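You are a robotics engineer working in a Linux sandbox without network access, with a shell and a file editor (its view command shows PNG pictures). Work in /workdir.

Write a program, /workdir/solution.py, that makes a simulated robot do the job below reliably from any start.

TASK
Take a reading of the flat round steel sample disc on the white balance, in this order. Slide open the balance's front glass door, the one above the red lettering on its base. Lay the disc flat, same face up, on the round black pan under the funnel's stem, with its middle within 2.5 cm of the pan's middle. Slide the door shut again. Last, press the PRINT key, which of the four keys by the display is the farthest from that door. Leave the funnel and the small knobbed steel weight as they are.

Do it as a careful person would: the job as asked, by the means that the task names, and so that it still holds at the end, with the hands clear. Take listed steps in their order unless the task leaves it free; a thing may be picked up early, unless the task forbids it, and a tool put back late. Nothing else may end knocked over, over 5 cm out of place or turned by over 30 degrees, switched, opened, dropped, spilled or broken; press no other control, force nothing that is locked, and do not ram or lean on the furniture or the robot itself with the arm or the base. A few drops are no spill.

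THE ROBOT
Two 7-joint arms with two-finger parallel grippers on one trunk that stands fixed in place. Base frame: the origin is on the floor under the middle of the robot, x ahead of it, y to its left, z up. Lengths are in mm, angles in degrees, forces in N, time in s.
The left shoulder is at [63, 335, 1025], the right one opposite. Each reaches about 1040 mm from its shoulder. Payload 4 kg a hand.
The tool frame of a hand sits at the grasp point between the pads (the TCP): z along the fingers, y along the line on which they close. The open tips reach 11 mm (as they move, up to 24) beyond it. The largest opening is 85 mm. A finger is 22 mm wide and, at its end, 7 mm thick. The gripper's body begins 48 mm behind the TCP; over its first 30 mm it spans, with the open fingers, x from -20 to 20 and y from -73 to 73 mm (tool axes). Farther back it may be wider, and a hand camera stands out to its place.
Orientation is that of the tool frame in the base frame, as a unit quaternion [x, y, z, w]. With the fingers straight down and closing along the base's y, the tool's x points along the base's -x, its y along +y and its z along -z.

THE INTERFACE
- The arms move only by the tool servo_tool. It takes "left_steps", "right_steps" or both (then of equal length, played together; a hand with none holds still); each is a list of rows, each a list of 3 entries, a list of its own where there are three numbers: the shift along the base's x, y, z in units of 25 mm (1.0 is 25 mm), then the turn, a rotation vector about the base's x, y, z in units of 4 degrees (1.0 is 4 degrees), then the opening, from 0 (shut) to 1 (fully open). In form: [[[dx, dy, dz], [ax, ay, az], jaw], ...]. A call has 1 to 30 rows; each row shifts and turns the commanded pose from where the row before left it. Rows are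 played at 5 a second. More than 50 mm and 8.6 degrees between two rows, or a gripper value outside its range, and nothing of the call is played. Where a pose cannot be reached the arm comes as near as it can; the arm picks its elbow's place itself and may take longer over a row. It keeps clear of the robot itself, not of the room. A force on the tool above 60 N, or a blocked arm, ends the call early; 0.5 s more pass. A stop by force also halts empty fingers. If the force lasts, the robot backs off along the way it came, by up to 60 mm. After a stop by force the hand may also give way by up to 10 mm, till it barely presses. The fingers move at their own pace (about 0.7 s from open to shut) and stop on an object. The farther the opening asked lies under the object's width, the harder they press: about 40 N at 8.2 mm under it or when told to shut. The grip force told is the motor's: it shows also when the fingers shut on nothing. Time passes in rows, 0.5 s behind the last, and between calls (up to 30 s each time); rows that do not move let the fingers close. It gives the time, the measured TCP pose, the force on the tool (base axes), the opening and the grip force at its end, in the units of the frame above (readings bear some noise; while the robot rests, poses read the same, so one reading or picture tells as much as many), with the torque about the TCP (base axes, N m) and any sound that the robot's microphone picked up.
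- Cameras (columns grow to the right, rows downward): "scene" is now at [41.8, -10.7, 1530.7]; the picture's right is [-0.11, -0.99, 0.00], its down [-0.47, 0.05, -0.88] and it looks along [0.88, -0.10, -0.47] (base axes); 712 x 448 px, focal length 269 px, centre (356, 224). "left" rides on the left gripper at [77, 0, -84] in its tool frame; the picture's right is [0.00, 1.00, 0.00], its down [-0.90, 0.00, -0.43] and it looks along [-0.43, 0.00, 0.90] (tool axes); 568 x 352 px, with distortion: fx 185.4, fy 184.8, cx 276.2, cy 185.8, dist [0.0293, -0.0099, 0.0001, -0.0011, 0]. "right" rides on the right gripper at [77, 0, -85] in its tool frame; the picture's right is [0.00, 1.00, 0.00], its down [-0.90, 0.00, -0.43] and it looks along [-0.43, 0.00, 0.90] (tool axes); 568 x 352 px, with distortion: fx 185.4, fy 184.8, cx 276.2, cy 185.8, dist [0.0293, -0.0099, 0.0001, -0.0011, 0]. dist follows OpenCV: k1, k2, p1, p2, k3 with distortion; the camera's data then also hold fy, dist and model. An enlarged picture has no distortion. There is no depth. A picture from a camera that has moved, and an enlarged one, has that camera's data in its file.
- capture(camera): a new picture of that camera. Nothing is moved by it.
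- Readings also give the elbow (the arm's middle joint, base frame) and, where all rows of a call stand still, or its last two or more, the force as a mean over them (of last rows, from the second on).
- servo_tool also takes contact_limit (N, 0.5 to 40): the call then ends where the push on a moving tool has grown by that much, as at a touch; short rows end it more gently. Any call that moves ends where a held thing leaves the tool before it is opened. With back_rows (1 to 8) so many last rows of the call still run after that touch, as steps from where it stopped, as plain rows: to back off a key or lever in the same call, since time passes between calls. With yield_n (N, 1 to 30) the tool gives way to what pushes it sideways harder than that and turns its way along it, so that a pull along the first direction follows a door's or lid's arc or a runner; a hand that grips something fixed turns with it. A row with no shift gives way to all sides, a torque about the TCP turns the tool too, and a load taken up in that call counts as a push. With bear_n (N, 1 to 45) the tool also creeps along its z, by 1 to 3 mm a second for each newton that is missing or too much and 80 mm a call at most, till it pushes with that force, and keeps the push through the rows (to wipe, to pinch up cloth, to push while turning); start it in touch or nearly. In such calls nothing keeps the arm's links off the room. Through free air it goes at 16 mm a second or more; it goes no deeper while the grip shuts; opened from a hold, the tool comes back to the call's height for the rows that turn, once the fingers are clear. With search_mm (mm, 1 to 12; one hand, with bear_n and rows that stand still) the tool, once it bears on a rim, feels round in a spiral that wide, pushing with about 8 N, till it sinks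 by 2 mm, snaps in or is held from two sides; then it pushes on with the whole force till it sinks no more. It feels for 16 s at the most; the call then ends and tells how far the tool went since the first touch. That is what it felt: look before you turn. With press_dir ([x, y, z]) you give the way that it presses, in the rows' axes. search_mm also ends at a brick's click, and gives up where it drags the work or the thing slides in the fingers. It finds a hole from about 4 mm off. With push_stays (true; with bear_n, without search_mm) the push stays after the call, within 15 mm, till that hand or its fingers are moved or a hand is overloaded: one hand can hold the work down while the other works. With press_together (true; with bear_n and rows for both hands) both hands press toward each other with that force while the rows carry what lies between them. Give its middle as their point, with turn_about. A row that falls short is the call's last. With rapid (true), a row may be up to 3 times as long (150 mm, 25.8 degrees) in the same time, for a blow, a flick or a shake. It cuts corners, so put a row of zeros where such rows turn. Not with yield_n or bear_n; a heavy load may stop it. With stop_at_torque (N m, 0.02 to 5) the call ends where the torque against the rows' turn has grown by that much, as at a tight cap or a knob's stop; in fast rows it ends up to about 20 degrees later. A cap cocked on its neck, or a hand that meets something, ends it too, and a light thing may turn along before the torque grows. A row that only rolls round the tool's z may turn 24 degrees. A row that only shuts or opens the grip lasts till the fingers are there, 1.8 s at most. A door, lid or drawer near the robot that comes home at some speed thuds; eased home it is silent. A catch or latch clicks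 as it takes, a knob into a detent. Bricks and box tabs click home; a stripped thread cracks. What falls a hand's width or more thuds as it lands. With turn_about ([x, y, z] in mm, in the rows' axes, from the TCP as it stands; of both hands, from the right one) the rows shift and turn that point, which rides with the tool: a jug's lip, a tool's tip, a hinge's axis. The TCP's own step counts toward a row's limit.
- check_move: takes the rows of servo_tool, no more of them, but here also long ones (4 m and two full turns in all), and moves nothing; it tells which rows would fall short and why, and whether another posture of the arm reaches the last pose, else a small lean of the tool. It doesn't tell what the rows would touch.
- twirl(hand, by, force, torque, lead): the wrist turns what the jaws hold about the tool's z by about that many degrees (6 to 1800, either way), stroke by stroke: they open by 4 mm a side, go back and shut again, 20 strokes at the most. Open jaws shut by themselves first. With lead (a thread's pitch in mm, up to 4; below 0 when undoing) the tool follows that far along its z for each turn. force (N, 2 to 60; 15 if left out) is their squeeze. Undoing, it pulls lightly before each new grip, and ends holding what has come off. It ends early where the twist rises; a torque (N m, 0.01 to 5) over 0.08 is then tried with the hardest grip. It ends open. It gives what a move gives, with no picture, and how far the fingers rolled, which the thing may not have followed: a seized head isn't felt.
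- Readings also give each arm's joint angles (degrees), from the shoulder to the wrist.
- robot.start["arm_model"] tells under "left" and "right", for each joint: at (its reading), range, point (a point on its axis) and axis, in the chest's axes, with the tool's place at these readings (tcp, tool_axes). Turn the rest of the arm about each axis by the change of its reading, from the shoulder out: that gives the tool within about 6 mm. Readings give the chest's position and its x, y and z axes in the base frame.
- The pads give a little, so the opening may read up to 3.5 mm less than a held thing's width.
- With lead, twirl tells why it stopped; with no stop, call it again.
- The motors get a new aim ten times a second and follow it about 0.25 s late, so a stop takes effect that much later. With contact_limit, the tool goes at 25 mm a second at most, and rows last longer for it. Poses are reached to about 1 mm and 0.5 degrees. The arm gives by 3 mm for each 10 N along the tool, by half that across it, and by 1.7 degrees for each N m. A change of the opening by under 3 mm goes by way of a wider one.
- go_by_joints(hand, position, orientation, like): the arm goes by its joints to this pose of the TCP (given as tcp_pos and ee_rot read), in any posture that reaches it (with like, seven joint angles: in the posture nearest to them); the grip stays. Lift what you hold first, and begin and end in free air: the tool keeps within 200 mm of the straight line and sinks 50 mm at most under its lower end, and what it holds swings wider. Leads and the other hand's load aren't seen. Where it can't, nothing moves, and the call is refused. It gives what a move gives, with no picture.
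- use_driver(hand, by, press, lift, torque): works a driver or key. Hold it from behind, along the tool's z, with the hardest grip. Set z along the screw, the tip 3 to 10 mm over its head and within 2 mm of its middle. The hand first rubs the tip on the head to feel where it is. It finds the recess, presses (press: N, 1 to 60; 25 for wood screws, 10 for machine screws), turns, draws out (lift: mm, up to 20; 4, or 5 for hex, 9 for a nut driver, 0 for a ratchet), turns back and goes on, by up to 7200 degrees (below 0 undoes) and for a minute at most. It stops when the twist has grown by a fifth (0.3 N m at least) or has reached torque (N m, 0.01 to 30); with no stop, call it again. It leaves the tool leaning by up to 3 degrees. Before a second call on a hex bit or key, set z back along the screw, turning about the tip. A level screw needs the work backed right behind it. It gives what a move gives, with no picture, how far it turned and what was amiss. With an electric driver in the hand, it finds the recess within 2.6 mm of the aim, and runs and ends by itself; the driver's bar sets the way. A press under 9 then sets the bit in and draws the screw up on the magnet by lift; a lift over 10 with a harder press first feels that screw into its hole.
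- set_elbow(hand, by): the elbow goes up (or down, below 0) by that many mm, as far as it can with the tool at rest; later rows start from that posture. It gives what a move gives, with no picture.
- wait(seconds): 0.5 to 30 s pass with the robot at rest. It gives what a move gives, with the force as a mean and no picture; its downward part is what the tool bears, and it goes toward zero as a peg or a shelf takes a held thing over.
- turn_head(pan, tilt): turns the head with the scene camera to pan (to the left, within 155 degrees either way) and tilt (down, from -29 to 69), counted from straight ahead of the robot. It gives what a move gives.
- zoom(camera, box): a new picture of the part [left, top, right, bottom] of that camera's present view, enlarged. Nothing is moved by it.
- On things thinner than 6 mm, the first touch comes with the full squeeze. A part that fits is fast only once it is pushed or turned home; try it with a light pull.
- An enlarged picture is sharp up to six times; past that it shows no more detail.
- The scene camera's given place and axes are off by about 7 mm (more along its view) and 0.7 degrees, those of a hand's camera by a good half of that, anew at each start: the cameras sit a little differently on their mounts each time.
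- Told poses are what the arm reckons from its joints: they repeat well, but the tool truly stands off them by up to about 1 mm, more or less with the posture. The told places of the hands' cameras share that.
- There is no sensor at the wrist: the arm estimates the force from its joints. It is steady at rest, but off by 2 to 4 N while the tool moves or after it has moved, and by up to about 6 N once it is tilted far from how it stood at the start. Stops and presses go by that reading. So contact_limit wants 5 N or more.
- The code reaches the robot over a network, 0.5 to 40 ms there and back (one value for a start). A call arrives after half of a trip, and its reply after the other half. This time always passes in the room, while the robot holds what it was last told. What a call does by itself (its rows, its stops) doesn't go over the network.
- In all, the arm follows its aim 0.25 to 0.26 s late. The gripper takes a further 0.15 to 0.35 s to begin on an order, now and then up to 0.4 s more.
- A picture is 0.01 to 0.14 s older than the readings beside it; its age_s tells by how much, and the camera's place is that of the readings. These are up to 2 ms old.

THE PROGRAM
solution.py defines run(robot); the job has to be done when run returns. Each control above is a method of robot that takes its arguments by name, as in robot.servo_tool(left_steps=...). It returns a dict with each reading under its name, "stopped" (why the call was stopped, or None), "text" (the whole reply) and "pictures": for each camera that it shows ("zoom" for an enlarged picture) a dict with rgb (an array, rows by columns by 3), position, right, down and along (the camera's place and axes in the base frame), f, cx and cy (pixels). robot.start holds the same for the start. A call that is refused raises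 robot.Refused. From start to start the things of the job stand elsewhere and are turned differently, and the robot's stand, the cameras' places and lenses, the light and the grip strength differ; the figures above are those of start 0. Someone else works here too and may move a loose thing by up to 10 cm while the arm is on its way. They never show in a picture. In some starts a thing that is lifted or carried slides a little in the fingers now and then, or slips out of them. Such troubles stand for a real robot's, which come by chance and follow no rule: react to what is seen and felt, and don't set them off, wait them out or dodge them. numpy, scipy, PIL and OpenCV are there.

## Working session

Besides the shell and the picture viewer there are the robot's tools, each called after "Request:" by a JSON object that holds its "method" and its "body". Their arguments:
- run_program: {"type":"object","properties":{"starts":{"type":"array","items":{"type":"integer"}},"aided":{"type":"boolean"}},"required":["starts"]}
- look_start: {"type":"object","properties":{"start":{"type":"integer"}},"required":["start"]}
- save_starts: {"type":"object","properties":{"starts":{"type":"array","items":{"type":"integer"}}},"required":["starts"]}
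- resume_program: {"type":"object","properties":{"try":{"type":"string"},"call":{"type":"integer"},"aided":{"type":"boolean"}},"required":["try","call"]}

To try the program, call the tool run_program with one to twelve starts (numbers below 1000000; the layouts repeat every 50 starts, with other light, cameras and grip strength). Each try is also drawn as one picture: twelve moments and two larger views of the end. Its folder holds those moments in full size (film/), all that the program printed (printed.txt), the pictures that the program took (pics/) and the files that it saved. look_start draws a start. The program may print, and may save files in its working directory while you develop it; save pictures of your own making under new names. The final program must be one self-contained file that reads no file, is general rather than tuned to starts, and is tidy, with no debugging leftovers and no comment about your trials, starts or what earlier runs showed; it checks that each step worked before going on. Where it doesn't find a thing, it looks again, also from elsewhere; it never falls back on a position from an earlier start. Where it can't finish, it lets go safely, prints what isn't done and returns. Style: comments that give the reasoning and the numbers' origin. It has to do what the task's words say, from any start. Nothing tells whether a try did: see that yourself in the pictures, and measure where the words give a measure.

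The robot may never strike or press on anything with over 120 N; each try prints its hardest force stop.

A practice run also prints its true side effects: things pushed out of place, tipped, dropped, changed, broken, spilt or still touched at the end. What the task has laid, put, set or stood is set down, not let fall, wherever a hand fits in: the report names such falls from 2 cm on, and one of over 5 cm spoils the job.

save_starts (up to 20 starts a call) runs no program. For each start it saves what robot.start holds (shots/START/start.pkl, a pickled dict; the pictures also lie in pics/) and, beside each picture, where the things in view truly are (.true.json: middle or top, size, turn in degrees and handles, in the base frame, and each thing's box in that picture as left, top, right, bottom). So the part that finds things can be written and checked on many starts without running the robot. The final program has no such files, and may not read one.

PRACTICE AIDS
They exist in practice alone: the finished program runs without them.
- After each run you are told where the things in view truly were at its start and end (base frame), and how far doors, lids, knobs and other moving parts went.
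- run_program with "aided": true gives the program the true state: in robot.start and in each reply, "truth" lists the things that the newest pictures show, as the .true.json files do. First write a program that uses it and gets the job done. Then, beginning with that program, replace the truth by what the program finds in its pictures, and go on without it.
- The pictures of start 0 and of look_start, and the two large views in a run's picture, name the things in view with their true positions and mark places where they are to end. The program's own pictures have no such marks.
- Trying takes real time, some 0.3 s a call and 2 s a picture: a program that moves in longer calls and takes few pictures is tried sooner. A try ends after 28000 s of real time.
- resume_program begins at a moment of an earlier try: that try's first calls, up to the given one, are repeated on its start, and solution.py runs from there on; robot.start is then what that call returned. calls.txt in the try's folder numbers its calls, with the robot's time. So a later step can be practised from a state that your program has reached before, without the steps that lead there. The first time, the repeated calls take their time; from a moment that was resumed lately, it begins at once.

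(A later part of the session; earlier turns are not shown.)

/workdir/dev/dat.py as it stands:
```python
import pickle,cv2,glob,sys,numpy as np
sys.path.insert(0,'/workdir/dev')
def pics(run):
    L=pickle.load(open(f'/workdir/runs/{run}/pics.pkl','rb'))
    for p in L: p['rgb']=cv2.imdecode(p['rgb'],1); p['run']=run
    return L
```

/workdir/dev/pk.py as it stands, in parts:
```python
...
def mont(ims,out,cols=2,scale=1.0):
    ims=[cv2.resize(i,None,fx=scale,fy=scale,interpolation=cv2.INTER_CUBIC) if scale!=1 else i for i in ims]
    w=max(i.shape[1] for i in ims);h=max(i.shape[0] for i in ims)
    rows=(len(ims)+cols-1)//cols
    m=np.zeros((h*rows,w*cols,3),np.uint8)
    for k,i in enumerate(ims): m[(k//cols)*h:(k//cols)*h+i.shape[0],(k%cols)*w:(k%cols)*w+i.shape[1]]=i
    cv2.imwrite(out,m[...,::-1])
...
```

Request:
{"method": "run_program", "body": {"starts": [16,2,7,5,43,46,42,39,18,25,10,33], "aided": true}}

```text
start 16: the program ran to its end; ended at 44 s after 39 calls; force stops 0; side effects: none; picture: runs/010_start16/film.png
truly, at the start (base frame, mm): balance front door middle [542.0, 70.0, 1099.0], slid to 0.0 (shut 0.0, open 160.0); steel sample disc middle [442.0, -424.0, 914.0], turned 167.0 degrees; middle of the weighing pan top [625.0, 66.0, 1006.0], turned -90.0 degrees; balance print key middle [697.0, -105.0, 959.0], slid to -0.0 (shut 0.0, open 2.0); steel check weight middle [380.0, -403.0, 930.0], turned -90.0 degrees; balance power key middle [577.0, -105.0, 959.0], slid to -0.0 (shut 0.0, open 2.0); weighing pan middle [637.0, 79.0, 998.0], slid to 0.0 (shut 0.0, open 3.0); analytical balance middle [637.0, 42.0, 1072.0], turned -90.0 degrees; analytical balance cord middle [478.0, 302.0, 919.0]; balance data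 plug middle [592.0, 224.0, 941.0], turned -90.0 degrees; balance calibrate key middle [657.0, -105.0, 959.0], slid to -0.0 (shut 0.0, open 2.0); balance far door middle [734.0, 67.0, 1089.0], slid to 0.0 (shut 0.0, open 160.0); red stop button middle [437.0, 505.0, 1117.0], slid to 0.0 (shut 0.0, open 5.0); analytical balance plug middle [495.0, 370.0, 922.0], turned -90.0 degrees
truly, at the end (base frame, mm): balance front door middle [542.0, 70.0, 1099.0], slid to 0.0 (shut 0.0, open 160.0); steel sample disc middle [442.0, -424.0, 914.0], turned 167.0 degrees; middle of the weighing pan top [625.0, 66.0, 1006.0], turned -90.0 degrees; analytical balance cord middle [478.0, 302.0, 919.0]; steel check weight middle [380.0, -403.0, 930.0], turned -90.0 degrees; acrylic cabinet door middle [608.0, -732.0, 1163.0], turned to 0.0 degrees (shut 0.0, open 100.0); analytical balance plug middle [495.0, 370.0, 922.0], turned -90.0 degrees; balance data plug middle [592.0, 224.0, 941.0], turned -90.0 degrees; weighing pan middle [637.0, 79.0, 998.0], slid to 0.0 (shut 0.0, open 3.0); analytical balance middle [637.0, 42.0, 1072.0], turned -90.0 degrees; grey data lead middle [596.0, 356.0, 920.0]; balance far door middle [734.0, 67.0, 1089.0], slid to 0.0 (shut 0.0, open 160.0); balance power key middle [577.0, -105.0, 959.0], slid to -0.0 (shut 0.0, open 2.0); control pendant cord middle [297.0, 532.0, 919.0]
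truly, parts that move: balance front door slides from 0 (shut) to 160 (open) mm: 0 at the start, 0 to 0 on the way, 0 at the end; balance print key slides from 0 (shut) to 2 (open) mm: -0 at the start, -0 to -0 on the way, -0 at the end; balance power key slides from 0 (shut) to 2 (open) mm: -0 at the start, -0 to -0 on the way, -0 at the end; weighing pan slides from 0 (shut) to 3 (open) mm: 0 at the start, 0 to 0 on the way, 0 at the end; balance calibrate key slides from 0 (shut) to 2 (open) mm: -0 at the start, -0 to -0 on the way, -0 at the end; balance far door slides from 0 (shut) to 160 (open) mm: 0 at the start, 0 to 0 on the way, 0 at the end; red stop button slides from 0 (shut) to 5 (open) mm: 0 at the start, 0 to 0 on the way, 0 at the end; sample number dial turns from 0 (shut) to 180 (open) degrees: 0 at the start, 0 to 0 on the way, 0 at the end

start 2: the program ran to its end; ended at 45 s after 40 calls; force stops 0; side effects: none; picture: runs/010_start2/film.png
truly, at the start (base frame, mm): balance front door middle [592.0, -80.0, 1099.0], slid to 0.0 (shut 0.0, open 160.0); steel sample disc middle [635.0, -424.0, 914.0], turned 53.0 degrees; middle of the weighing pan top [675.0, -84.0, 1006.0], turned -90.0 degrees; balance print key middle [747.0, -255.0, 959.0], slid to -0.0 (shut 0.0, open 2.0); red stop button middle [487.0, 355.0, 1117.0], slid to 0.0 (shut 0.0, open 5.0); analytical balance cord middle [528.0, 152.0, 919.0]; analytical balance plug middle [545.0, 220.0, 922.0], turned -90.0 degrees; balance power key middle [627.0, -255.0, 959.0], slid to -0.0 (shut 0.0, open 2.0); balance data plug middle [642.0, 74.0, 941.0], turned -90.0 degrees; balance tare key middle [667.0, -255.0, 959.0], slid to -0.0 (shut 0.0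, open 2.0); steel check weight middle [430.0, -566.0, 930.0], turned -90.0 degrees; weighing pan middle [687.0, -71.0, 998.0], slid to 0.0 (shut 0.0, open 3.0); analytical balance middle [687.0, -108.0, 1072.0], turned -90.0 degrees; grey data lead middle [646.0, 206.0, 920.0]; sample number dial middle [445.0, 447.0, 1050.0], turned to 0.0 degrees (shut 0.0, open 180.0); balance calibrate key middle [707.0, -255.0, 959.0], slid to -0.0 (shut 0.0, open 2.0)
truly, at the end (base frame, mm): balance front door middle [592.0, -80.0, 1099.0], slid to 0.0 (shut 0.0, open 160.0); steel sample disc middle [635.0, -424.0, 914.0], turned 53.0 degrees; balance print key middle [747.0, -255.0, 959.0], slid to -0.0 (shut 0.0, open 2.0); steel check weight middle [430.0, -566.0, 930.0], turned -90.0 degrees; analytical balance cord middle [528.0, 152.0, 919.0]; analytical balance plug middle [545.0, 220.0, 922.0], turned -90.0 degrees; balance data plug middle [642.0, 74.0, 941.0], turned -90.0 degrees; weighing pan middle [687.0, -71.0, 998.0], slid to 0.0 (shut 0.0, open 3.0); analytical balance middle [687.0, -108.0, 1072.0], turned -90.0 degrees; control pendant cord middle [347.0, 382.0, 919.0]; grey data lead middle [646.0, 206.0, 920.0]; control pendant plug middle [325.0, 400.0, 922.0], turned -90.0 degrees
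truly, parts that move: balance front door slides from 0 (shut) to 160 (open) mm: 0 at the start, 0 to 0 on the way, 0 at the end; balance print key slides from 0 (shut) to 2 (open) mm: -0 at the start, -0 to -0 on the way, -0 at the end; red stop button slides from 0 (shut) to 5 (open) mm: 0 at the start, 0 to 0 on the way, 0 at the end; balance power key slides from 0 (shut) to 2 (open) mm: -0 at the start, -0 to -0 on the way, -0 at the end; balance tare key slides from 0 (shut) to 2 (open) mm: -0 at the start, -0 to -0 on the way, -0 at the end; weighing pan slides from 0 (shut) to 3 (open) mm: 0 at the start, 0 to 0 on the way, 0 at the end; sample number dial turns from 0 (shut) to 180 (open) degrees: 0 at the start, 0 to 0 on the way, 0 at the end; balance calibrate key slides from 0 (shut) to 2 (open) mm: -0 at the start, -0 to -0 on the way, -0 at the end

start 7: the program ran to its end; ended at 44 s after 39 calls; force stops 0; side effects: none; picture: runs/010_start7/film.png
truly, at the start (base frame, mm): balance front door middle [842.0, 170.0, 1099.0], slid to 0.0 (shut 0.0, open 160.0); steel sample disc middle [708.0, -232.0, 914.0], turned 84.0 degrees
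truly, at the end (base frame, mm): balance front door middle [842.0, 170.0, 1099.0], slid to 0.0 (shut 0.0, open 160.0); steel sample disc middle [708.0, -232.0, 914.0], turned 84.0 degrees; analytical balance cord middle [778.0, 402.0, 919.0]; analytical balance plug middle [795.0, 470.0, 922.0], turned -90.0 degrees; balance data plug middle [892.0, 324.0, 941.0], turned -90.0 degrees; weighing pan middle [937.0, 179.0, 998.0], slid to 0.0 (shut 0.0, open 3.0); analytical balance middle [937.0, 142.0, 1072.0], turned -90.0 degrees; control pendant cord middle [597.0, 632.0, 919.0]; control pendant plug middle [575.0, 650.0, 922.0], turned -90.0 degrees
truly, parts that move: balance front door slides from 0 (shut) to 160 (open) mm: 0 at the start, 0 to 0 on the way, 0 at the end; sample number dial turns from 0 (shut) to 180 (open) degrees: 0 at the start, 0 to 0 on the way, 0 at the end; balance print key slides from 0 (shut) to 2 (open) mm: -0 at the start, -0 to -0 on the way, -0 at the end; balance power key slides from 0 (shut) to 2 (open) mm: -0 at the start, -0 to -0 on the way, -0 at the end; balance tare key slides from 0 (shut) to 2 (open) mm: -0 at the start, -0 to -0 on the way, -0 at the end; balance calibrate key slides from 0 (shut) to 2 (open) mm: -0 at the start, -0 to -0 on the way, -0 at the end; weighing pan slides from 0 (shut) to 3 (open) mm: 0 at the start, 0 to 0 on the way, 0 at the end; balance far door slides from 0 (shut) to 160 (open) mm: 0 at the start, 0 to 0 on the way, 0 at the end

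start 5: the program ran to its end; ended at 38 s after 39 calls; force stops 0; side effects: none; picture: runs/010_start5/film.png
truly, at the start (base frame, mm): balance front door middle [492.0, 20.0, 1099.0], slid to 0.0 (shut 0.0, open 160.0); steel sample disc middle [176.0, -291.0, 914.0], turned 68.0 degrees; middle of the weighing pan top [575.0, 16.0, 1006.0], turned -90.0 degrees; balance print key middle [647.0, -155.0, 959.0], slid to -0.0 (shut 0.0, open 2.0); weighing pan middle [587.0, 29.0, 998.0], slid to 0.0 (shut 0.0, open 3.0); analytical balance middle [587.0, -8.0, 1072.0], turned -90.0 degrees; steel check weight middle [330.0, -254.0, 930.0], turned -90.0 degrees; balance data plug middle [542.0, 174.0, 941.0], turned -90.0 degrees; balance far door middle [684.0, 17.0, 1089.0], slid to 0.0 (shut 0.0, open 160.0); analytical balance cord middle [428.0, 252.0, 919.0]; balance power key middle [527.0, -155.0, 959.0], slid to -0.0 (shut 0.0, open 2.0); balance tare key middle [567.0, -155.0, 959.0], slid to -0.0 (shut 0.0, open 2.0); analytical balance plug middle [445.0, 320.0, 922.0], turned -90.0 degrees; balance calibrate key middle [607.0, -155.0, 959.0], slid to -0.0 (shut 0.0, open 2.0); grey data lead middle [546.0, 306.0, 920.0]
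truly, at the end (base frame, mm): balance front door middle [492.0, 20.0, 1099.0], slid to 0.0 (shut 0.0, open 160.0); steel sample disc middle [176.0, -291.0, 914.0], turned 68.0 degrees; middle of the weighing pan top [575.0, 16.0, 1006.0], turned -90.0 degrees; balance print key middle [647.0, -155.0, 959.0], slid to -0.0 (shut 0.0, open 2.0); analytical balance cord middle [428.0, 252.0, 919.0]; balance data plug middle [542.0, 174.0, 941.0], turned -90.0 degrees; weighing pan middle [587.0, 29.0, 998.0], slid to 0.0 (shut 0.0, open 3.0); acrylic cabinet door middle [558.0, -782.0, 1163.0], turned to 0.0 degrees (shut 0.0, open 100.0); analytical balance plug middle [445.0, 320.0, 922.0], turned -90.0 degrees; analytical balance middle [587.0, -8.0, 1072.0], turned -90.0 degrees; balance far door middle [684.0, 17.0, 1089.0], slid to 0.0 (shut 0.0, open 160.0); grey data lead middle [546.0, 306.0, 920.0]; balance power key middle [527.0, -155.0, 959.0], slid to -0.0 (shut 0.0, open 2.0); steel check weight middle [330.0, -254.0, 930.0], turned -90.0 degrees; balance tare key middle [567.0, -155.0, 959.0], slid to -0.0 (shut 0.0, open 2.0); sample number dial middle [345.0, 547.0, 1050.0], turned to 0.0 degrees (shut 0.0, open 180.0)
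truly, parts that move: balance front door slides from 0 (shut) to 160 (open) mm: 0 at the start, 0 to 0 on the way, 0 at the end; balance print key slides from 0 (shut) to 2 (open) mm: -0 at the start, -0 to -0 on the way, -0 at the end; weighing pan slides from 0 (shut) to 3 (open) mm: 0 at the start, 0 to 0 on the way, 0 at the end; balance far door slides from 0 (shut) to 160 (open) mm: 0 at the start, 0 to 0 on the way, 0 at the end; balance power key slides from 0 (shut) to 2 (open) mm: -0 at the start, -0 to -0 on the way, -0 at the end; balance tare key slides from 0 (shut) to 2 (open) mm: -0 at the start, -0 to -0 on the way, -0 at the end; balance calibrate key slides from 0 (shut) to 2 (open) mm: -0 at the start, -0 to -0 on the way, -0 at the end; acrylic cabinet door turns from 0 (shut) to 100 (open) degrees: 0 at the start, 0 to 0 on the way, 0 at the end

start 43: the program ran to its end; ended at 38 s after 40 calls; force stops 0; side effects: none; picture: runs/010_start43/film.png
truly, at the start (base frame, mm): balance front door middle [492.0, 170.0, 1099.0], slid to 0.0 (shut 0.0, open 160.0); steel sample disc middle [220.0, -91.0, 914.0], turned 69.0 degrees; middle of the weighing pan top [575.0, 166.0, 1006.0], turned -90.0 degrees; balance print key middle [647.0, -5.0, 959.0], slid to -0.0 (shut 0.0, open 2.0); balance power key middle [527.0, -5.0, 959.0], slid to -0.0 (shut 0.0, open 2.0); balance tare key middle [567.0, -5.0, 959.0], slid to -0.0 (shut 0.0, open 2.0); steel check weight middle [183.0, -150.0, 930.0], turned -90.0 degrees; weighing pan middle [587.0, 179.0, 998.0], slid to 0.0 (shut 0.0, open 3.0); analytical balance middle [587.0, 142.0, 1072.0], turned -90.0 degrees; balance calibrate key middle [607.0, -5.0, 959.0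], slid to -0.0 (shut 0.0, open 2.0); balance data plug middle [542.0, 324.0, 941.0], turned -90.0 degrees; analytical balance cord middle [428.0, 402.0, 919.0]; balance far door middle [684.0, 167.0, 1089.0], slid to 0.0 (shut 0.0, open 160.0); red stop button middle [387.0, 605.0, 1117.0], slid to 0.0 (shut 0.0, open 5.0); analytical balance plug middle [445.0, 470.0, 922.0], turned -90.0 degrees
truly, at the end (base frame, mm): balance front door middle [492.0, 170.0, 1099.0], slid to 0.0 (shut 0.0, open 160.0); steel sample disc middle [220.0, -91.0, 914.0], turned 69.0 degrees; middle of the weighing pan top [575.0, 166.0, 1006.0], turned -90.0 degrees; balance print key middle [647.0, -5.0, 959.0], slid to -0.0 (shut 0.0, open 2.0); acrylic cabinet door middle [558.0, -632.0, 1163.0], turned to 0.0 degrees (shut 0.0, open 100.0); analytical balance cord middle [428.0, 402.0, 919.0]; balance data plug middle [542.0, 324.0, 941.0], turned -90.0 degrees; weighing pan middle [587.0, 179.0, 998.0], slid to 0.0 (shut 0.0, open 3.0); analytical balance plug middle [445.0, 470.0, 922.0], turned -90.0 degrees; analytical balance middle [587.0, 142.0, 1072.0], turned -90.0 degrees; grey data lead middle [545.0, 457.0, 920.0]; balance power key middle [527.0, -5.0, 959.0], slid to -0.0 (shut 0.0, open 2.0); balance tare key middle [567.0, -5.0, 959.0], slid to -0.0 (shut 0.0, open 2.0); sample number dial middle [344.0, 697.0, 1050.0], turned to 0.0 degrees (shut 0.0, open 180.0); pendant data plug middle [523.0, 589.0, 935.0], turned -74.0 degrees; middle acrylic tray middle [734.0, -646.0, 1161.0], slid to 0.0 (shut 0.0, open 170.0)
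truly, parts that move: balance front door slides from 0 (shut) to 160 (open) mm: 0 at the start, 0 to 0 on the way, 0 at the end; balance print key slides from 0 (shut) to 2 (open) mm: -0 at the start, -0 to -0 on the way, -0 at the end; balance power key slides from 0 (shut) to 2 (open) mm: -0 at the start, -0 to -0 on the way, -0 at the end; balance tare key slides from 0 (shut) to 2 (open) mm: -0 at the start, -0 to -0 on the way, -0 at the end; weighing pan slides from 0 (shut) to 3 (open) mm: 0 at the start, 0 to 0 on the way, 0 at the end; balance calibrate key slides from 0 (shut) to 2 (open) mm: -0 at the start, -0 to -0 on the way, -0 at the end; balance far door slides from 0 (shut) to 160 (open) mm: 0 at the start, 0 to 0 on the way, 0 at the end; red stop button slides from 0 (shut) to 5 (open) mm: 0 at the start, 0 to 0 on the way, 0 at the end

start 46: the program ran to its end; ended at 46 s after 39 calls; force stops 0; side effects: none; picture: runs/010_start46/film.png
truly, at the start (base frame, mm): balance front door middle [642.0, 70.0, 1099.0], slid to 0.0 (shut 0.0, open 160.0); steel sample disc middle [459.0, 243.0, 914.0], turned -112.0 degrees; middle of the weighing pan top [725.0, 66.0, 1006.0], turned -90.0 degrees; balance print key middle [797.0, -105.0, 959.0], slid to -0.0 (shut 0.0, open 2.0); steel check weight middle [480.0, -63.0, 930.0], turned -90.0 degrees; balance power key middle [677.0, -105.0, 959.0], slid to -0.0 (shut 0.0, open 2.0); red stop button middle [537.0, 505.0, 1117.0], slid to 0.0 (shut 0.0, open 5.0); analytical balance cord middle [578.0, 302.0, 919.0]; balance tare key middle [717.0, -105.0, 959.0], slid to -0.0 (shut 0.0, open 2.0); analytical balance plug middle [595.0, 370.0, 922.0], turned -90.0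 degrees; analytical balance middle [737.0, 42.0, 1072.0], turned -90.0 degrees
truly, at the end (base frame, mm): balance front door middle [642.0, 70.0, 1099.0], slid to 0.0 (shut 0.0, open 160.0); steel sample disc middle [459.0, 243.0, 914.0], turned -112.0 degrees; balance print key middle [797.0, -105.0, 959.0], slid to -0.0 (shut 0.0, open 2.0); analytical balance cord middle [578.0, 302.0, 919.0]; steel check weight middle [480.0, -63.0, 930.0], turned -90.0 degrees; analytical balance plug middle [595.0, 370.0, 922.0], turned -90.0 degrees; balance data plug middle [692.0, 224.0, 941.0], turned -90.0 degrees; weighing pan middle [737.0, 79.0, 998.0], slid to 0.0 (shut 0.0, open 3.0); analytical balance middle [737.0, 42.0, 1072.0], turned -90.0 degrees; control pendant cord middle [397.0, 532.0, 919.0]; control pendant plug middle [375.0, 550.0, 922.0], turned -90.0 degrees
truly, parts that move: balance front door slides from 0 (shut) to 160 (open) mm: 0 at the start, 0 to 0 on the way, 0 at the end; balance print key slides from 0 (shut) to 2 (open) mm: -0 at the start, -0 to -0 on the way, -0 at the end; balance power key slides from 0 (shut) to 2 (open) mm: -0 at the start, -0 to -0 on the way, -0 at the end; red stop button slides from 0 (shut) to 5 (open) mm: 0 at the start, 0 to 0 on the way, 0 at the end; balance tare key slides from 0 (shut) to 2 (open) mm: -0 at the start, -0 to -0 on the way, -0 at the end; sample number dial turns from 0 (shut) to 180 (open) degrees: 0 at the start, 0 to 0 on the way, 0 at the end; balance calibrate key slides from 0 (shut) to 2 (open) mm: -0 at the start, -0 to -0 on the way, -0 at the end; weighing pan slides from 0 (shut) to 3 (open) mm: 0 at the start, 0 to 0 on the way, 0 at the end

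start 42: the program ran to its end; ended at 43 s after 41 calls; force stops 0; side effects: none; picture: runs/010_start42/film.png
truly, at the start (base frame, mm): balance front door middle [492.0, 120.0, 1099.0], slid to 0.0 (shut 0.0, open 160.0); steel sample disc middle [220.0, 211.0, 914.0], turned -128.0 degrees; balance print key middle [647.0, -55.0, 959.0], slid to -0.0 (shut 0.0, open 2.0); steel check weight middle [330.0, -130.0, 930.0], turned -90.0 degrees; balance power key middle [527.0, -55.0, 959.0], slid to -0.0 (shut 0.0, open 2.0); analytical balance cord middle [428.0, 352.0, 919.0]; red stop button middle [387.0, 555.0, 1117.0], slid to 0.0 (shut 0.0, open 5.0); balance data plug middle [542.0, 274.0, 941.0], turned -90.0 degrees; balance tare key middle [567.0, -55.0, 959.0], slid to -0.0 (shut 0.0, open 2.0); analytical balance plug middle [445.0, 420.0, 922.0], turned -90.0 degrees; weighing pan middle [587.0, 129.0, 998.0], slid to 0.0 (shut 0.0, open 3.0); analytical balance middle [587.0, 92.0, 1072.0], turned -90.0 degrees; balance calibrate key middle [607.0, -55.0, 959.0], slid to -0.0 (shut 0.0, open 2.0); grey data lead middle [546.0, 406.0, 920.0]; balance far door middle [684.0, 117.0, 1089.0], slid to 0.0 (shut 0.0, open 160.0); pendant data plug middle [524.0, 539.0, 935.0], turned -74.0 degrees
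truly, at the end (base frame, mm): balance front door middle [492.0, 120.0, 1099.0], slid to 0.0 (shut 0.0, open 160.0); steel sample disc middle [220.0, 211.0, 914.0], turned -128.0 degrees; middle of the weighing pan top [575.0, 116.0, 1006.0], turned -90.0 degrees; balance print key middle [647.0, -55.0, 959.0], slid to -0.0 (shut 0.0, open 2.0); acrylic cabinet door middle [558.0, -682.0, 1163.0], turned to 0.0 degrees (shut 0.0, open 100.0); analytical balance cord middle [428.0, 352.0, 919.0]; balance data plug middle [542.0, 274.0, 941.0], turned -90.0 degrees; weighing pan middle [587.0, 129.0, 998.0], slid to 0.0 (shut 0.0, open 3.0); analytical balance plug middle [445.0, 420.0, 922.0], turned -90.0 degrees; analytical balance middle [587.0, 92.0, 1072.0], turned -90.0 degrees; grey data lead middle [546.0, 406.0, 920.0]; balance power key middle [527.0, -55.0, 959.0], slid to -0.0 (shut 0.0, open 2.0); balance tare key middle [567.0, -55.0, 959.0], slid to -0.0 (shut 0.0, open 2.0); sample number dial middle [345.0, 647.0, 1050.0], turned to 0.0 degrees (shut 0.0, open 180.0); steel check weight middle [330.0, -130.0, 930.0], turned -90.0 degrees; pendant data plug middle [524.0, 539.0, 935.0], turned -74.0 degrees
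truly, parts that move: balance front door slides from 0 (shut) to 160 (open) mm: 0 at the start, 0 to 0 on the way, 0 at the end; balance print key slides from 0 (shut) to 2 (open) mm: -0 at the start, -0 to -0 on the way, -0 at the end; balance power key slides from 0 (shut) to 2 (open) mm: -0 at the start, -0 to -0 on the way, -0 at the end; red stop button slides from 0 (shut) to 5 (open) mm: 0 at the start, 0 to 0 on the way, 0 at the end; balance tare key slides from 0 (shut) to 2 (open) mm: -0 at the start, -0 to -0 on the way, -0 at the end; weighing pan slides from 0 (shut) to 3 (open) mm: 0 at the start, 0 to 0 on the way, 0 at the end; balance calibrate key slides from 0 (shut) to 2 (open) mm: -0 at the start, -0 to -0 on the way, -0 at the end; balance far door slides from 0 (shut) to 160 (open) mm: 0 at the start, 0 to 0 on the way, 0 at the end

start 39: the program ran to its end; ended at 40 s after 38 calls; force stops 0; side effects: none; picture: runs/010_start39/film.png
truly, at the start (base frame, mm): balance front door middle [492.0, 120.0, 1099.0], slid to 0.0 (shut 0.0, open 160.0); steel sample disc middle [327.0, -428.0, 914.0], turned 100.0 degrees; middle of the weighing pan top [575.0, 116.0, 1006.0], turned -90.0 degrees; balance print key middle [647.0, -55.0, 959.0], slid to -0.0 (shut 0.0, open 2.0); red stop button middle [387.0, 555.0, 1117.0], slid to 0.0 (shut 0.0, open 5.0); sample number dial middle [345.0, 647.0, 1050.0], turned to 0.0 degrees (shut 0.0, open 180.0); control pendant middle [485.0, 662.0, 1020.0], turned -74.0 degrees; control pendant plug middle [225.0, 600.0, 922.0], turned -90.0 degrees; control pendant cord middle [247.0, 582.0, 919.0]; analytical balance plug middle [445.0, 420.0, 922.0], turned -90.0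 degrees; balance power key middle [527.0, -55.0, 959.0], slid to -0.0 (shut 0.0, open 2.0); pendant data plug middle [524.0, 539.0, 935.0], turned -74.0 degrees; steel check weight middle [330.0, -360.0, 930.0], turned -90.0 degrees; balance tare key middle [567.0, -55.0, 959.0], slid to -0.0 (shut 0.0, open 2.0); analytical balance cord middle [428.0, 352.0, 919.0]; balance calibrate key middle [607.0, -55.0, 959.0], slid to -0.0 (shut 0.0, open 2.0)
truly, at the end (base frame, mm): balance front door middle [492.0, 120.0, 1099.0], slid to 0.0 (shut 0.0, open 160.0); steel sample disc middle [327.0, -428.0, 914.0], turned 100.0 degrees; middle of the weighing pan top [575.0, 116.0, 1006.0], turned -90.0 degrees; balance print key middle [647.0, -55.0, 959.0], slid to -0.0 (shut 0.0, open 2.0); acrylic cabinet door middle [558.0, -682.0, 1163.0], turned to 0.0 degrees (shut 0.0, open 100.0); analytical balance cord middle [428.0, 352.0, 919.0]; balance data plug middle [542.0, 274.0, 941.0], turned -90.0 degrees; weighing pan middle [587.0, 129.0, 998.0], slid to 0.0 (shut 0.0, open 3.0); analytical balance plug middle [445.0, 420.0, 922.0], turned -90.0 degrees; red stop button middle [387.0, 555.0, 1117.0], slid to 0.0 (shut 0.0, open 5.0); analytical balance middle [587.0, 92.0, 1072.0], turned -90.0 degrees; steel check weight middle [330.0, -360.0, 930.0], turned -90.0 degrees; balance far door middle [684.0, 117.0, 1089.0], slid to 0.0 (shut 0.0, open 160.0); grey data lead middle [546.0, 406.0, 920.0]; balance power key middle [527.0, -55.0, 959.0], slid to -0.0 (shut 0.0, open 2.0); balance tare key middle [567.0, -55.0, 959.0], slid to -0.0 (shut 0.0, open 2.0)
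truly, parts that move: balance front door slides from 0 (shut) to 160 (open) mm: 0 at the start, 0 to 0 on the way, 0 at the end; balance print key slides from 0 (shut) to 2 (open) mm: -0 at the start, -0 to -0 on the way, -0 at the end; red stop button slides from 0 (shut) to 5 (open) mm: 0 at the start, 0 to 0 on the way, 0 at the end; sample number dial turns from 0 (shut) to 180 (open) degrees: 0 at the start, 0 to 0 on the way, 0 at the end; balance power key slides from 0 (shut) to 2 (open) mm: -0 at the start, -0 to -0 on the way, -0 at the end; balance tare key slides from 0 (shut) to 2 (open) mm: -0 at the start, -0 to -0 on the way, -0 at the end; balance calibrate key slides from 0 (shut) to 2 (open) mm: -0 at the start, -0 to -0 on the way, -0 at the end; weighing pan slides from 0 (shut) to 3 (open) mm: 0 at the start, 0 to 0 on the way, 0 at the end

start 18: the program ran to its end; ended at 42 s after 41 calls; force stops 0; side effects: none; picture: runs/010_start18/film.png
truly, at the start (base frame, mm): balance front door middle [492.0, 120.0, 1099.0], slid to 0.0 (shut 0.0, open 160.0); steel sample disc middle [425.0, 22.0, 914.0], turned -20.0 degrees; middle of the weighing pan top [575.0, 116.0, 1006.0], turned -90.0 degrees; balance print key middle [647.0, -55.0, 959.0], slid to -0.0 (shut 0.0, open 2.0); steel check weight middle [330.0, -48.0, 930.0], turned -90.0 degrees; balance power key middle [527.0, -55.0, 959.0], slid to -0.0 (shut 0.0, open 2.0); weighing pan middle [587.0, 129.0, 998.0], slid to 0.0 (shut 0.0, open 3.0); analytical balance middle [587.0, 92.0, 1072.0], turned -90.0 degrees; balance tare key middle [567.0, -55.0, 959.0], slid to -0.0 (shut 0.0, open 2.0); analytical balance cord middle [428.0, 352.0, 919.0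]; balance data plug middle [542.0, 274.0, 941.0], turned -90.0 degrees; balance calibrate key middle [607.0, -55.0, 959.0], slid to -0.0 (shut 0.0, open 2.0); balance far door middle [684.0, 117.0, 1089.0], slid to 0.0 (shut 0.0, open 160.0); analytical balance plug middle [445.0, 420.0, 922.0], turned -90.0 degrees; red stop button middle [387.0, 555.0, 1117.0], slid to 0.0 (shut 0.0, open 5.0); grey data lead middle [546.0, 406.0, 920.0]
truly, at the end (base frame, mm): balance front door middle [492.0, 120.0, 1099.0], slid to 0.0 (shut 0.0, open 160.0); steel sample disc middle [425.0, 22.0, 914.0], turned -20.0 degrees; middle of the weighing pan top [575.0, 116.0, 1006.0], turned -90.0 degrees; acrylic cabinet door middle [558.0, -682.0, 1163.0], turned to 0.0 degrees (shut 0.0, open 100.0); analytical balance cord middle [428.0, 352.0, 919.0]; balance data plug middle [542.0, 274.0, 941.0], turned -90.0 degrees; weighing pan middle [587.0, 129.0, 998.0], slid to 0.0 (shut 0.0, open 3.0); analytical balance plug middle [445.0, 420.0, 922.0], turned -90.0 degrees; red stop button middle [387.0, 555.0, 1117.0], slid to 0.0 (shut 0.0, open 5.0); analytical balance middle [587.0, 92.0, 1072.0], turned -90.0 degrees; steel check weight middle [330.0, -48.0, 930.0], turned -90.0 degrees; balance far door middle [684.0, 117.0, 1089.0], slid to 0.0 (shut 0.0, open 160.0); grey data lead middle [546.0, 406.0, 920.0]; balance power key middle [527.0, -55.0, 959.0], slid to -0.0 (shut 0.0, open 2.0); balance tare key middle [567.0, -55.0, 959.0], slid to -0.0 (shut 0.0, open 2.0); sample number dial middle [345.0, 647.0, 1050.0], turned to 0.0 degrees (shut 0.0, open 180.0)
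truly, parts that move: balance front door slides from 0 (shut) to 160 (open) mm: 0 at the start, 0 to 0 on the way, 0 at the end; balance print key slides from 0 (shut) to 2 (open) mm: -0 at the start, -0 to -0 on the way, -0 at the end; balance power key slides from 0 (shut) to 2 (open) mm: -0 at the start, -0 to -0 on the way, -0 at the end; weighing pan slides from 0 (shut) to 3 (open) mm: 0 at the start, 0 to 0 on the way, 0 at the end; balance tare key slides from 0 (shut) to 2 (open) mm: -0 at the start, -0 to -0 on the way, -0 at the end; balance calibrate key slides from 0 (shut) to 2 (open) mm: -0 at the start, -0 to -0 on the way, -0 at the end; balance far door slides from 0 (shut) to 160 (open) mm: 0 at the start, 0 to 0 on the way, 0 at the end; red stop button slides from 0 (shut) to 5 (open) mm: 0 at the start, 0 to 0 on the way, 0 at the end

start 25: the program ran to its end; ended at 45 s after 40 calls; force stops 0; side effects: none; picture: runs/010_start25/film.png
truly, at the start (base frame, mm): balance front door middle [792.0, 120.0, 1099.0], slid to 0.0 (shut 0.0, open 160.0); steel sample disc middle [681.0, -113.0, 914.0], turned -46.0 degrees; middle of the weighing pan top [875.0, 116.0, 1006.0], turned -90.0 degrees; balance print key middle [947.0, -55.0, 959.0], slid to -0.0 (shut 0.0, open 2.0); steel check weight middle [630.0, -319.0, 930.0], turned -90.0 degrees
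truly, at the end (base frame, mm): balance front door middle [792.0, 120.0, 1099.0], slid to 0.0 (shut 0.0, open 160.0); steel sample disc middle [681.0, -113.0, 914.0], turned -46.0 degrees; middle of the weighing pan top [875.0, 116.0, 1006.0], turned -90.0 degrees; balance print key middle [947.0, -55.0, 959.0], slid to -0.0 (shut 0.0, open 2.0); analytical balance cord middle [728.0, 352.0, 919.0]; red stop button middle [687.0, 555.0, 1117.0], slid to 0.0 (shut 0.0, open 5.0); analytical balance plug middle [745.0, 420.0, 922.0], turned -90.0 degrees; weighing pan middle [887.0, 129.0, 998.0], slid to 0.0 (shut 0.0, open 3.0); analytical balance middle [887.0, 92.0, 1072.0], turned -90.0 degrees; control pendant cord middle [547.0, 582.0, 919.0]; control pendant plug middle [525.0, 600.0, 922.0], turned -90.0 degrees
truly, parts that move: balance front door slides from 0 (shut) to 160 (open) mm: 0 at the start, 0 to 0 on the way, 0 at the end; balance print key slides from 0 (shut) to 2 (open) mm: -0 at the start, -0 to -0 on the way, -0 at the end; sample number dial turns from 0 (shut) to 180 (open) degrees: 0 at the start, 0 to 0 on the way, 0 at the end; red stop button slides from 0 (shut) to 5 (open) mm: 0 at the start, 0 to 0 on the way, 0 at the end; balance power key slides from 0 (shut) to 2 (open) mm: -0 at the start, -0 to -0 on the way, -0 at the end; balance tare key slides from 0 (shut) to 2 (open) mm: -0 at the start, -0 to -0 on the way, -0 at the end; balance calibrate key slides from 0 (shut) to 2 (open) mm: -0 at the start, -0 to -0 on the way, -0 at the end; weighing pan slides from 0 (shut) to 3 (open) mm: 0 at the start, 0 to 0 on the way, 0 at the end

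start 10: the program ran to its end; ended at 40 s after 41 calls; force stops 0; side effects: none; picture: runs/010_start10/film.png
truly, at the start (base frame, mm): balance front door middle [492.0, 70.0, 1099.0], slid to 0.0 (shut 0.0, open 160.0); steel sample disc middle [435.0, -86.0, 914.0], turned 147.0 degrees; middle of the weighing pan top [575.0, 66.0, 1006.0], turned -90.0 degrees; balance print key middle [647.0, -105.0, 959.0], slid to -0.0 (shut 0.0, open 2.0); steel check weight middle [330.0, -160.0, 930.0], turned -90.0 degrees; balance power key middle [527.0, -105.0, 959.0], slid to -0.0 (shut 0.0, open 2.0); weighing pan middle [587.0, 79.0, 998.0], slid to 0.0 (shut 0.0, open 3.0); balance tare key middle [567.0, -105.0, 959.0], slid to -0.0 (shut 0.0, open 2.0); analytical balance middle [587.0, 42.0, 1072.0], turned -90.0 degrees; balance data plug middle [542.0, 224.0, 941.0], turned -90.0 degrees; analytical balance cord middle [428.0, 302.0, 919.0]; balance calibrate key middle [607.0, -105.0, 959.0], slid to -0.0 (shut 0.0, open 2.0); balance far door middle [684.0, 67.0, 1089.0], slid to 0.0 (shut 0.0, open 160.0); analytical balance plug middle [445.0, 370.0, 922.0], turned -90.0 degrees; red stop button middle [387.0, 505.0, 1117.0], slid to 0.0 (shut 0.0, open 5.0); grey data lead middle [546.0, 356.0, 920.0]
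truly, at the end (base frame, mm): balance front door middle [492.0, 70.0, 1099.0], slid to 0.0 (shut 0.0, open 160.0); steel sample disc middle [435.0, -86.0, 914.0], turned 147.0 degrees; middle of the weighing pan top [575.0, 66.0, 1006.0], turned -90.0 degrees; balance print key middle [647.0, -105.0, 959.0], slid to -0.0 (shut 0.0, open 2.0); acrylic cabinet door middle [558.0, -732.0, 1163.0], turned to 0.0 degrees (shut 0.0, open 100.0); analytical balance cord middle [428.0, 302.0, 919.0]; balance data plug middle [542.0, 224.0, 941.0], turned -90.0 degrees; weighing pan middle [587.0, 79.0, 998.0], slid to 0.0 (shut 0.0, open 3.0); analytical balance plug middle [445.0, 370.0, 922.0], turned -90.0 degrees; analytical balance middle [587.0, 42.0, 1072.0], turned -90.0 degrees; grey data lead middle [546.0, 356.0, 920.0]; balance power key middle [527.0, -105.0, 959.0], slid to -0.0 (shut 0.0, open 2.0); steel check weight middle [330.0, -160.0, 930.0], turned -90.0 degrees; balance tare key middle [567.0, -105.0, 959.0], slid to -0.0 (shut 0.0, open 2.0); sample number dial middle [345.0, 597.0, 1050.0], turned to 0.0 degrees (shut 0.0, open 180.0); pendant data plug middle [524.0, 489.0, 935.0], turned -74.0 degrees
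truly, parts that move: balance front door slides from 0 (shut) to 160 (open) mm: 0 at the start, 0 to 0 on the way, 0 at the end; balance print key slides from 0 (shut) to 2 (open) mm: -0 at the start, -0 to -0 on the way, -0 at the end; balance power key slides from 0 (shut) to 2 (open) mm: -0 at the start, -0 to -0 on the way, -0 at the end; weighing pan slides from 0 (shut) to 3 (open) mm: 0 at the start, 0 to 0 on the way, 0 at the end; balance tare key slides from 0 (shut) to 2 (open) mm: -0 at the start, -0 to -0 on the way, -0 at the end; balance calibrate key slides from 0 (shut) to 2 (open) mm: -0 at the start, -0 to -0 on the way, -0 at the end; balance far door slides from 0 (shut) to 160 (open) mm: 0 at the start, 0 to 0 on the way, 0 at the end; red stop button slides from 0 (shut) to 5 (open) mm: 0 at the start, 0 to 0 on the way, 0 at the end

start 33: the program ran to its end; ended at 42 s after 40 calls; force stops 0; side effects: none; picture: runs/010_start33/film.png
truly, at the start (base frame, mm): balance front door middle [642.0, 70.0, 1099.0], slid to 0.0 (shut 0.0, open 160.0); steel sample disc middle [575.0, -15.0, 914.0], turned 153.0 degrees; middle of the weighing pan top [725.0, 66.0, 1006.0], turned -90.0 degrees; steel check weight middle [437.0, -250.0, 930.0], turned -90.0 degrees; analytical balance cord middle [578.0, 302.0, 919.0]; red stop button middle [537.0, 505.0, 1117.0], slid to 0.0 (shut 0.0, open 5.0); balance power key middle [677.0, -105.0, 959.0], slid to -0.0 (shut 0.0, open 2.0); analytical balance plug middle [595.0, 370.0, 922.0], turned -90.0 degrees; balance data plug middle [692.0, 224.0, 941.0], turned -90.0 degrees; balance tare key middle [717.0, -105.0, 959.0], slid to -0.0 (shut 0.0, open 2.0)
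truly, at the end (base frame, mm): balance front door middle [642.0, 70.0, 1099.0], slid to 0.0 (shut 0.0, open 160.0); steel sample disc middle [575.0, -15.0, 914.0], turned 153.0 degrees; middle of the weighing pan top [725.0, 66.0, 1006.0], turned -90.0 degrees; analytical balance cord middle [578.0, 302.0, 919.0]; red stop button middle [537.0, 505.0, 1117.0], slid to 0.0 (shut 0.0, open 5.0); analytical balance plug middle [595.0, 370.0, 922.0], turned -90.0 degrees; weighing pan middle [737.0, 79.0, 998.0], slid to 0.0 (shut 0.0, open 3.0); analytical balance middle [737.0, 42.0, 1072.0], turned -90.0 degrees; acrylic cabinet door middle [708.0, -732.0, 1163.0], turned to 0.0 degrees (shut 0.0, open 100.0); control pendant cord middle [397.0, 532.0, 919.0]; steel check weight middle [437.0, -250.0, 930.0], turned -90.0 degrees; control pendant plug middle [375.0, 550.0, 922.0], turned -90.0 degrees
truly, parts that move: balance front door slides from 0 (shut) to 160 (open) mm: 0 at the start, 0 to 0 on the way, 0 at the end; red stop button slides from 0 (shut) to 5 (open) mm: 0 at the start, 0 to 0 on the way, 0 at the end; balance power key slides from 0 (shut) to 2 (open) mm: -0 at the start, -0 to -0 on the way, -0 at the end; balance tare key slides from 0 (shut) to 2 (open) mm: -0 at the start, -0 to -0 on the way, -0 at the end; sample number dial turns from 0 (shut) to 180 (open) degrees: 0 at the start, 0 to 0 on the way, 0 at the end; balance print key slides from 0 (shut) to 2 (open) mm: -0 at the start, -0 to -0 on the way, -0 at the end; balance calibrate key slides from 0 (shut) to 2 (open) mm: -0 at the start, -0 to -0 on the way, -0 at the end; weighing pan slides from 0 (shut) to 3 (open) mm: 0 at the start, 0 to 0 on the way, 0 at the end
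```

```bash
cd /workdir; for s in 16 7 5; do echo == $s; cat runs/010_start$s/log.txt | grep -v "^disc\|^bal[01]\|^fingers" | cut -c1-150; done; python - <<'E'
import sys; sys.path.insert(0,'dev')
from dat import *; from pk import *
ims=[]
for s in (16,2,7,5,43,46,42,39,18,25,10,33):
    L=pics(f'010_start{s}')
    ims+=[p['rgb'] for p in L if p['tag']=='overdisc']
mont(ims,'pics/v.png',3,1.0)
E
```

```text
== 16
posture [152, -6, 112, 75, 6, 102, -39]
-> [42, 4, 9, 74, 0, 101, -33] None clock: 16.1
left_tcp_pos: [298.9, 569.8, 1209.3]
left_ee_rot: [0.999, -0.002, 0.046, -0.001]
left_fo
lookout right 18.1 [ 370. -190. 1191.    0.   -0.   42.] [42, -21, -9, 114, 38, 59, -64]
bal2 right 20.0 [ 447. -110. 1081.   -0.   -0.   40.] [37, 0, -18, 121, 63, 45, -97]
hub right 21.8 [ 436.   40. 1101.   -0.   -0.   40.] [51, 16, -22, 98, 62, 64, -101]
over right 23.4 [ 3.300e+02 -2.000e+01  1.184e+03  1.000e+00  0.000e+00  7.500e+01] [37, 8, -25, 75, 16, 89, -60]
over right 26.3 [ 335. -341. 1184.    0.    0.   75.] [15, -16, 11, 96, 4, 84, -3]
overdisc right 27.5 [ 340. -424. 1188.    0.    0.   75.] [13, -15, 26, 93, 3, 85, 12]
posture [23, 4, -12, 73, 1, 101, -35]
-> [39, 4, 6, 74, 0, 102, -33] None clock: 38.2
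left_tcp_pos: [339.9, 140.2, 1200.0]
left_ee_rot: [1.0, 0.001, 0.001, -0.001]
left_force
over left 44.2 [ 330.  178. 1183.   -0.   -0.   75.] [30, -9, -5, 91, 7, 85, -35]
== 7
lookout right 12.2 [ 370. -189. 1190.   -0.    0.   42.] [48, -21, -6, 114, 41, 62, -67]
bal2 right 16.5 [ 746.  -11. 1081.   -0.    0.   40.] [36, 36, 2, 69, 41, 38, -59]
hub right 18.4 [ 736.  140. 1101.   -0.    0.   40.] [47, 51, 1, 35, 38, 60, -56]
over right 21.3 [ 529.   79. 1148.   -0.    0.   60.] [49, 28, -6, 57, 28, 76, -56]
over right 24.2 [ 569. -241. 1149.   -0.    0.   60.] [13, 6, 0, 87, 8, 56, -17]
overdisc right 25.4 [ 607. -232. 1188.    0.    0.   75.] [11, 24, 0, 51, 3, 89, -11]
posture [20, 4, -15, 73, 1, 101, -35]
-> [36, 4, 2, 74, 0, 101, -33] None clock: 36.5
left_tcp_pos: [340.0, 139.8, 1199.7]
left_ee_rot: [1.0, -0.002, 0.002, -0.001]
left_forc
over left 43.8 [ 576.  280. 1184.   -0.   -0.   75.] [-3, 19, -16, 60, 8, 86, -10]
== 5
lookout right 12.3 [ 370. -189. 1191.    0.    0.   42.] [51, -21, -4, 114, 41, 62, -67]
bal2 right 13.7 [ 398. -160. 1080.    0.   -0.   40.] [46, -9, -10, 130, 60, 45, -96]
hub right 15.5 [ 387.  -10. 1100.    0.   -0.   40.] [55, 8, -21, 109, 59, 64, -104]
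over right 17.3 [ 331.  -70. 1183.   -0.    0.   75.] [40, 1, -13, 81, 12, 87, -53]
over right 20.1 [ 330. -390. 1184.   -0.    0.   75.] [25, -19, 26, 96, 8, 85, 0]
overdisc right 21.5 [ 331. -290. 1187.   -0.    0.   75.] [26, -16, 9, 95, 7, 86, -17]
posture [28, 4, -6, 73, 0, 101, -34]
-> [37, 3, 3, 74, 0, 101, -33] None clock: 31.1
left_tcp_pos: [339.9, 140.3, 1199.9]
left_ee_rot: [1.0, 0.001, 0.003, 0.0]
left_force: [
over left 38.4 [ 329.  129. 1184.   -0.   -0.   75.] [27, -4, -16, 87, 8, 86, -43]
```

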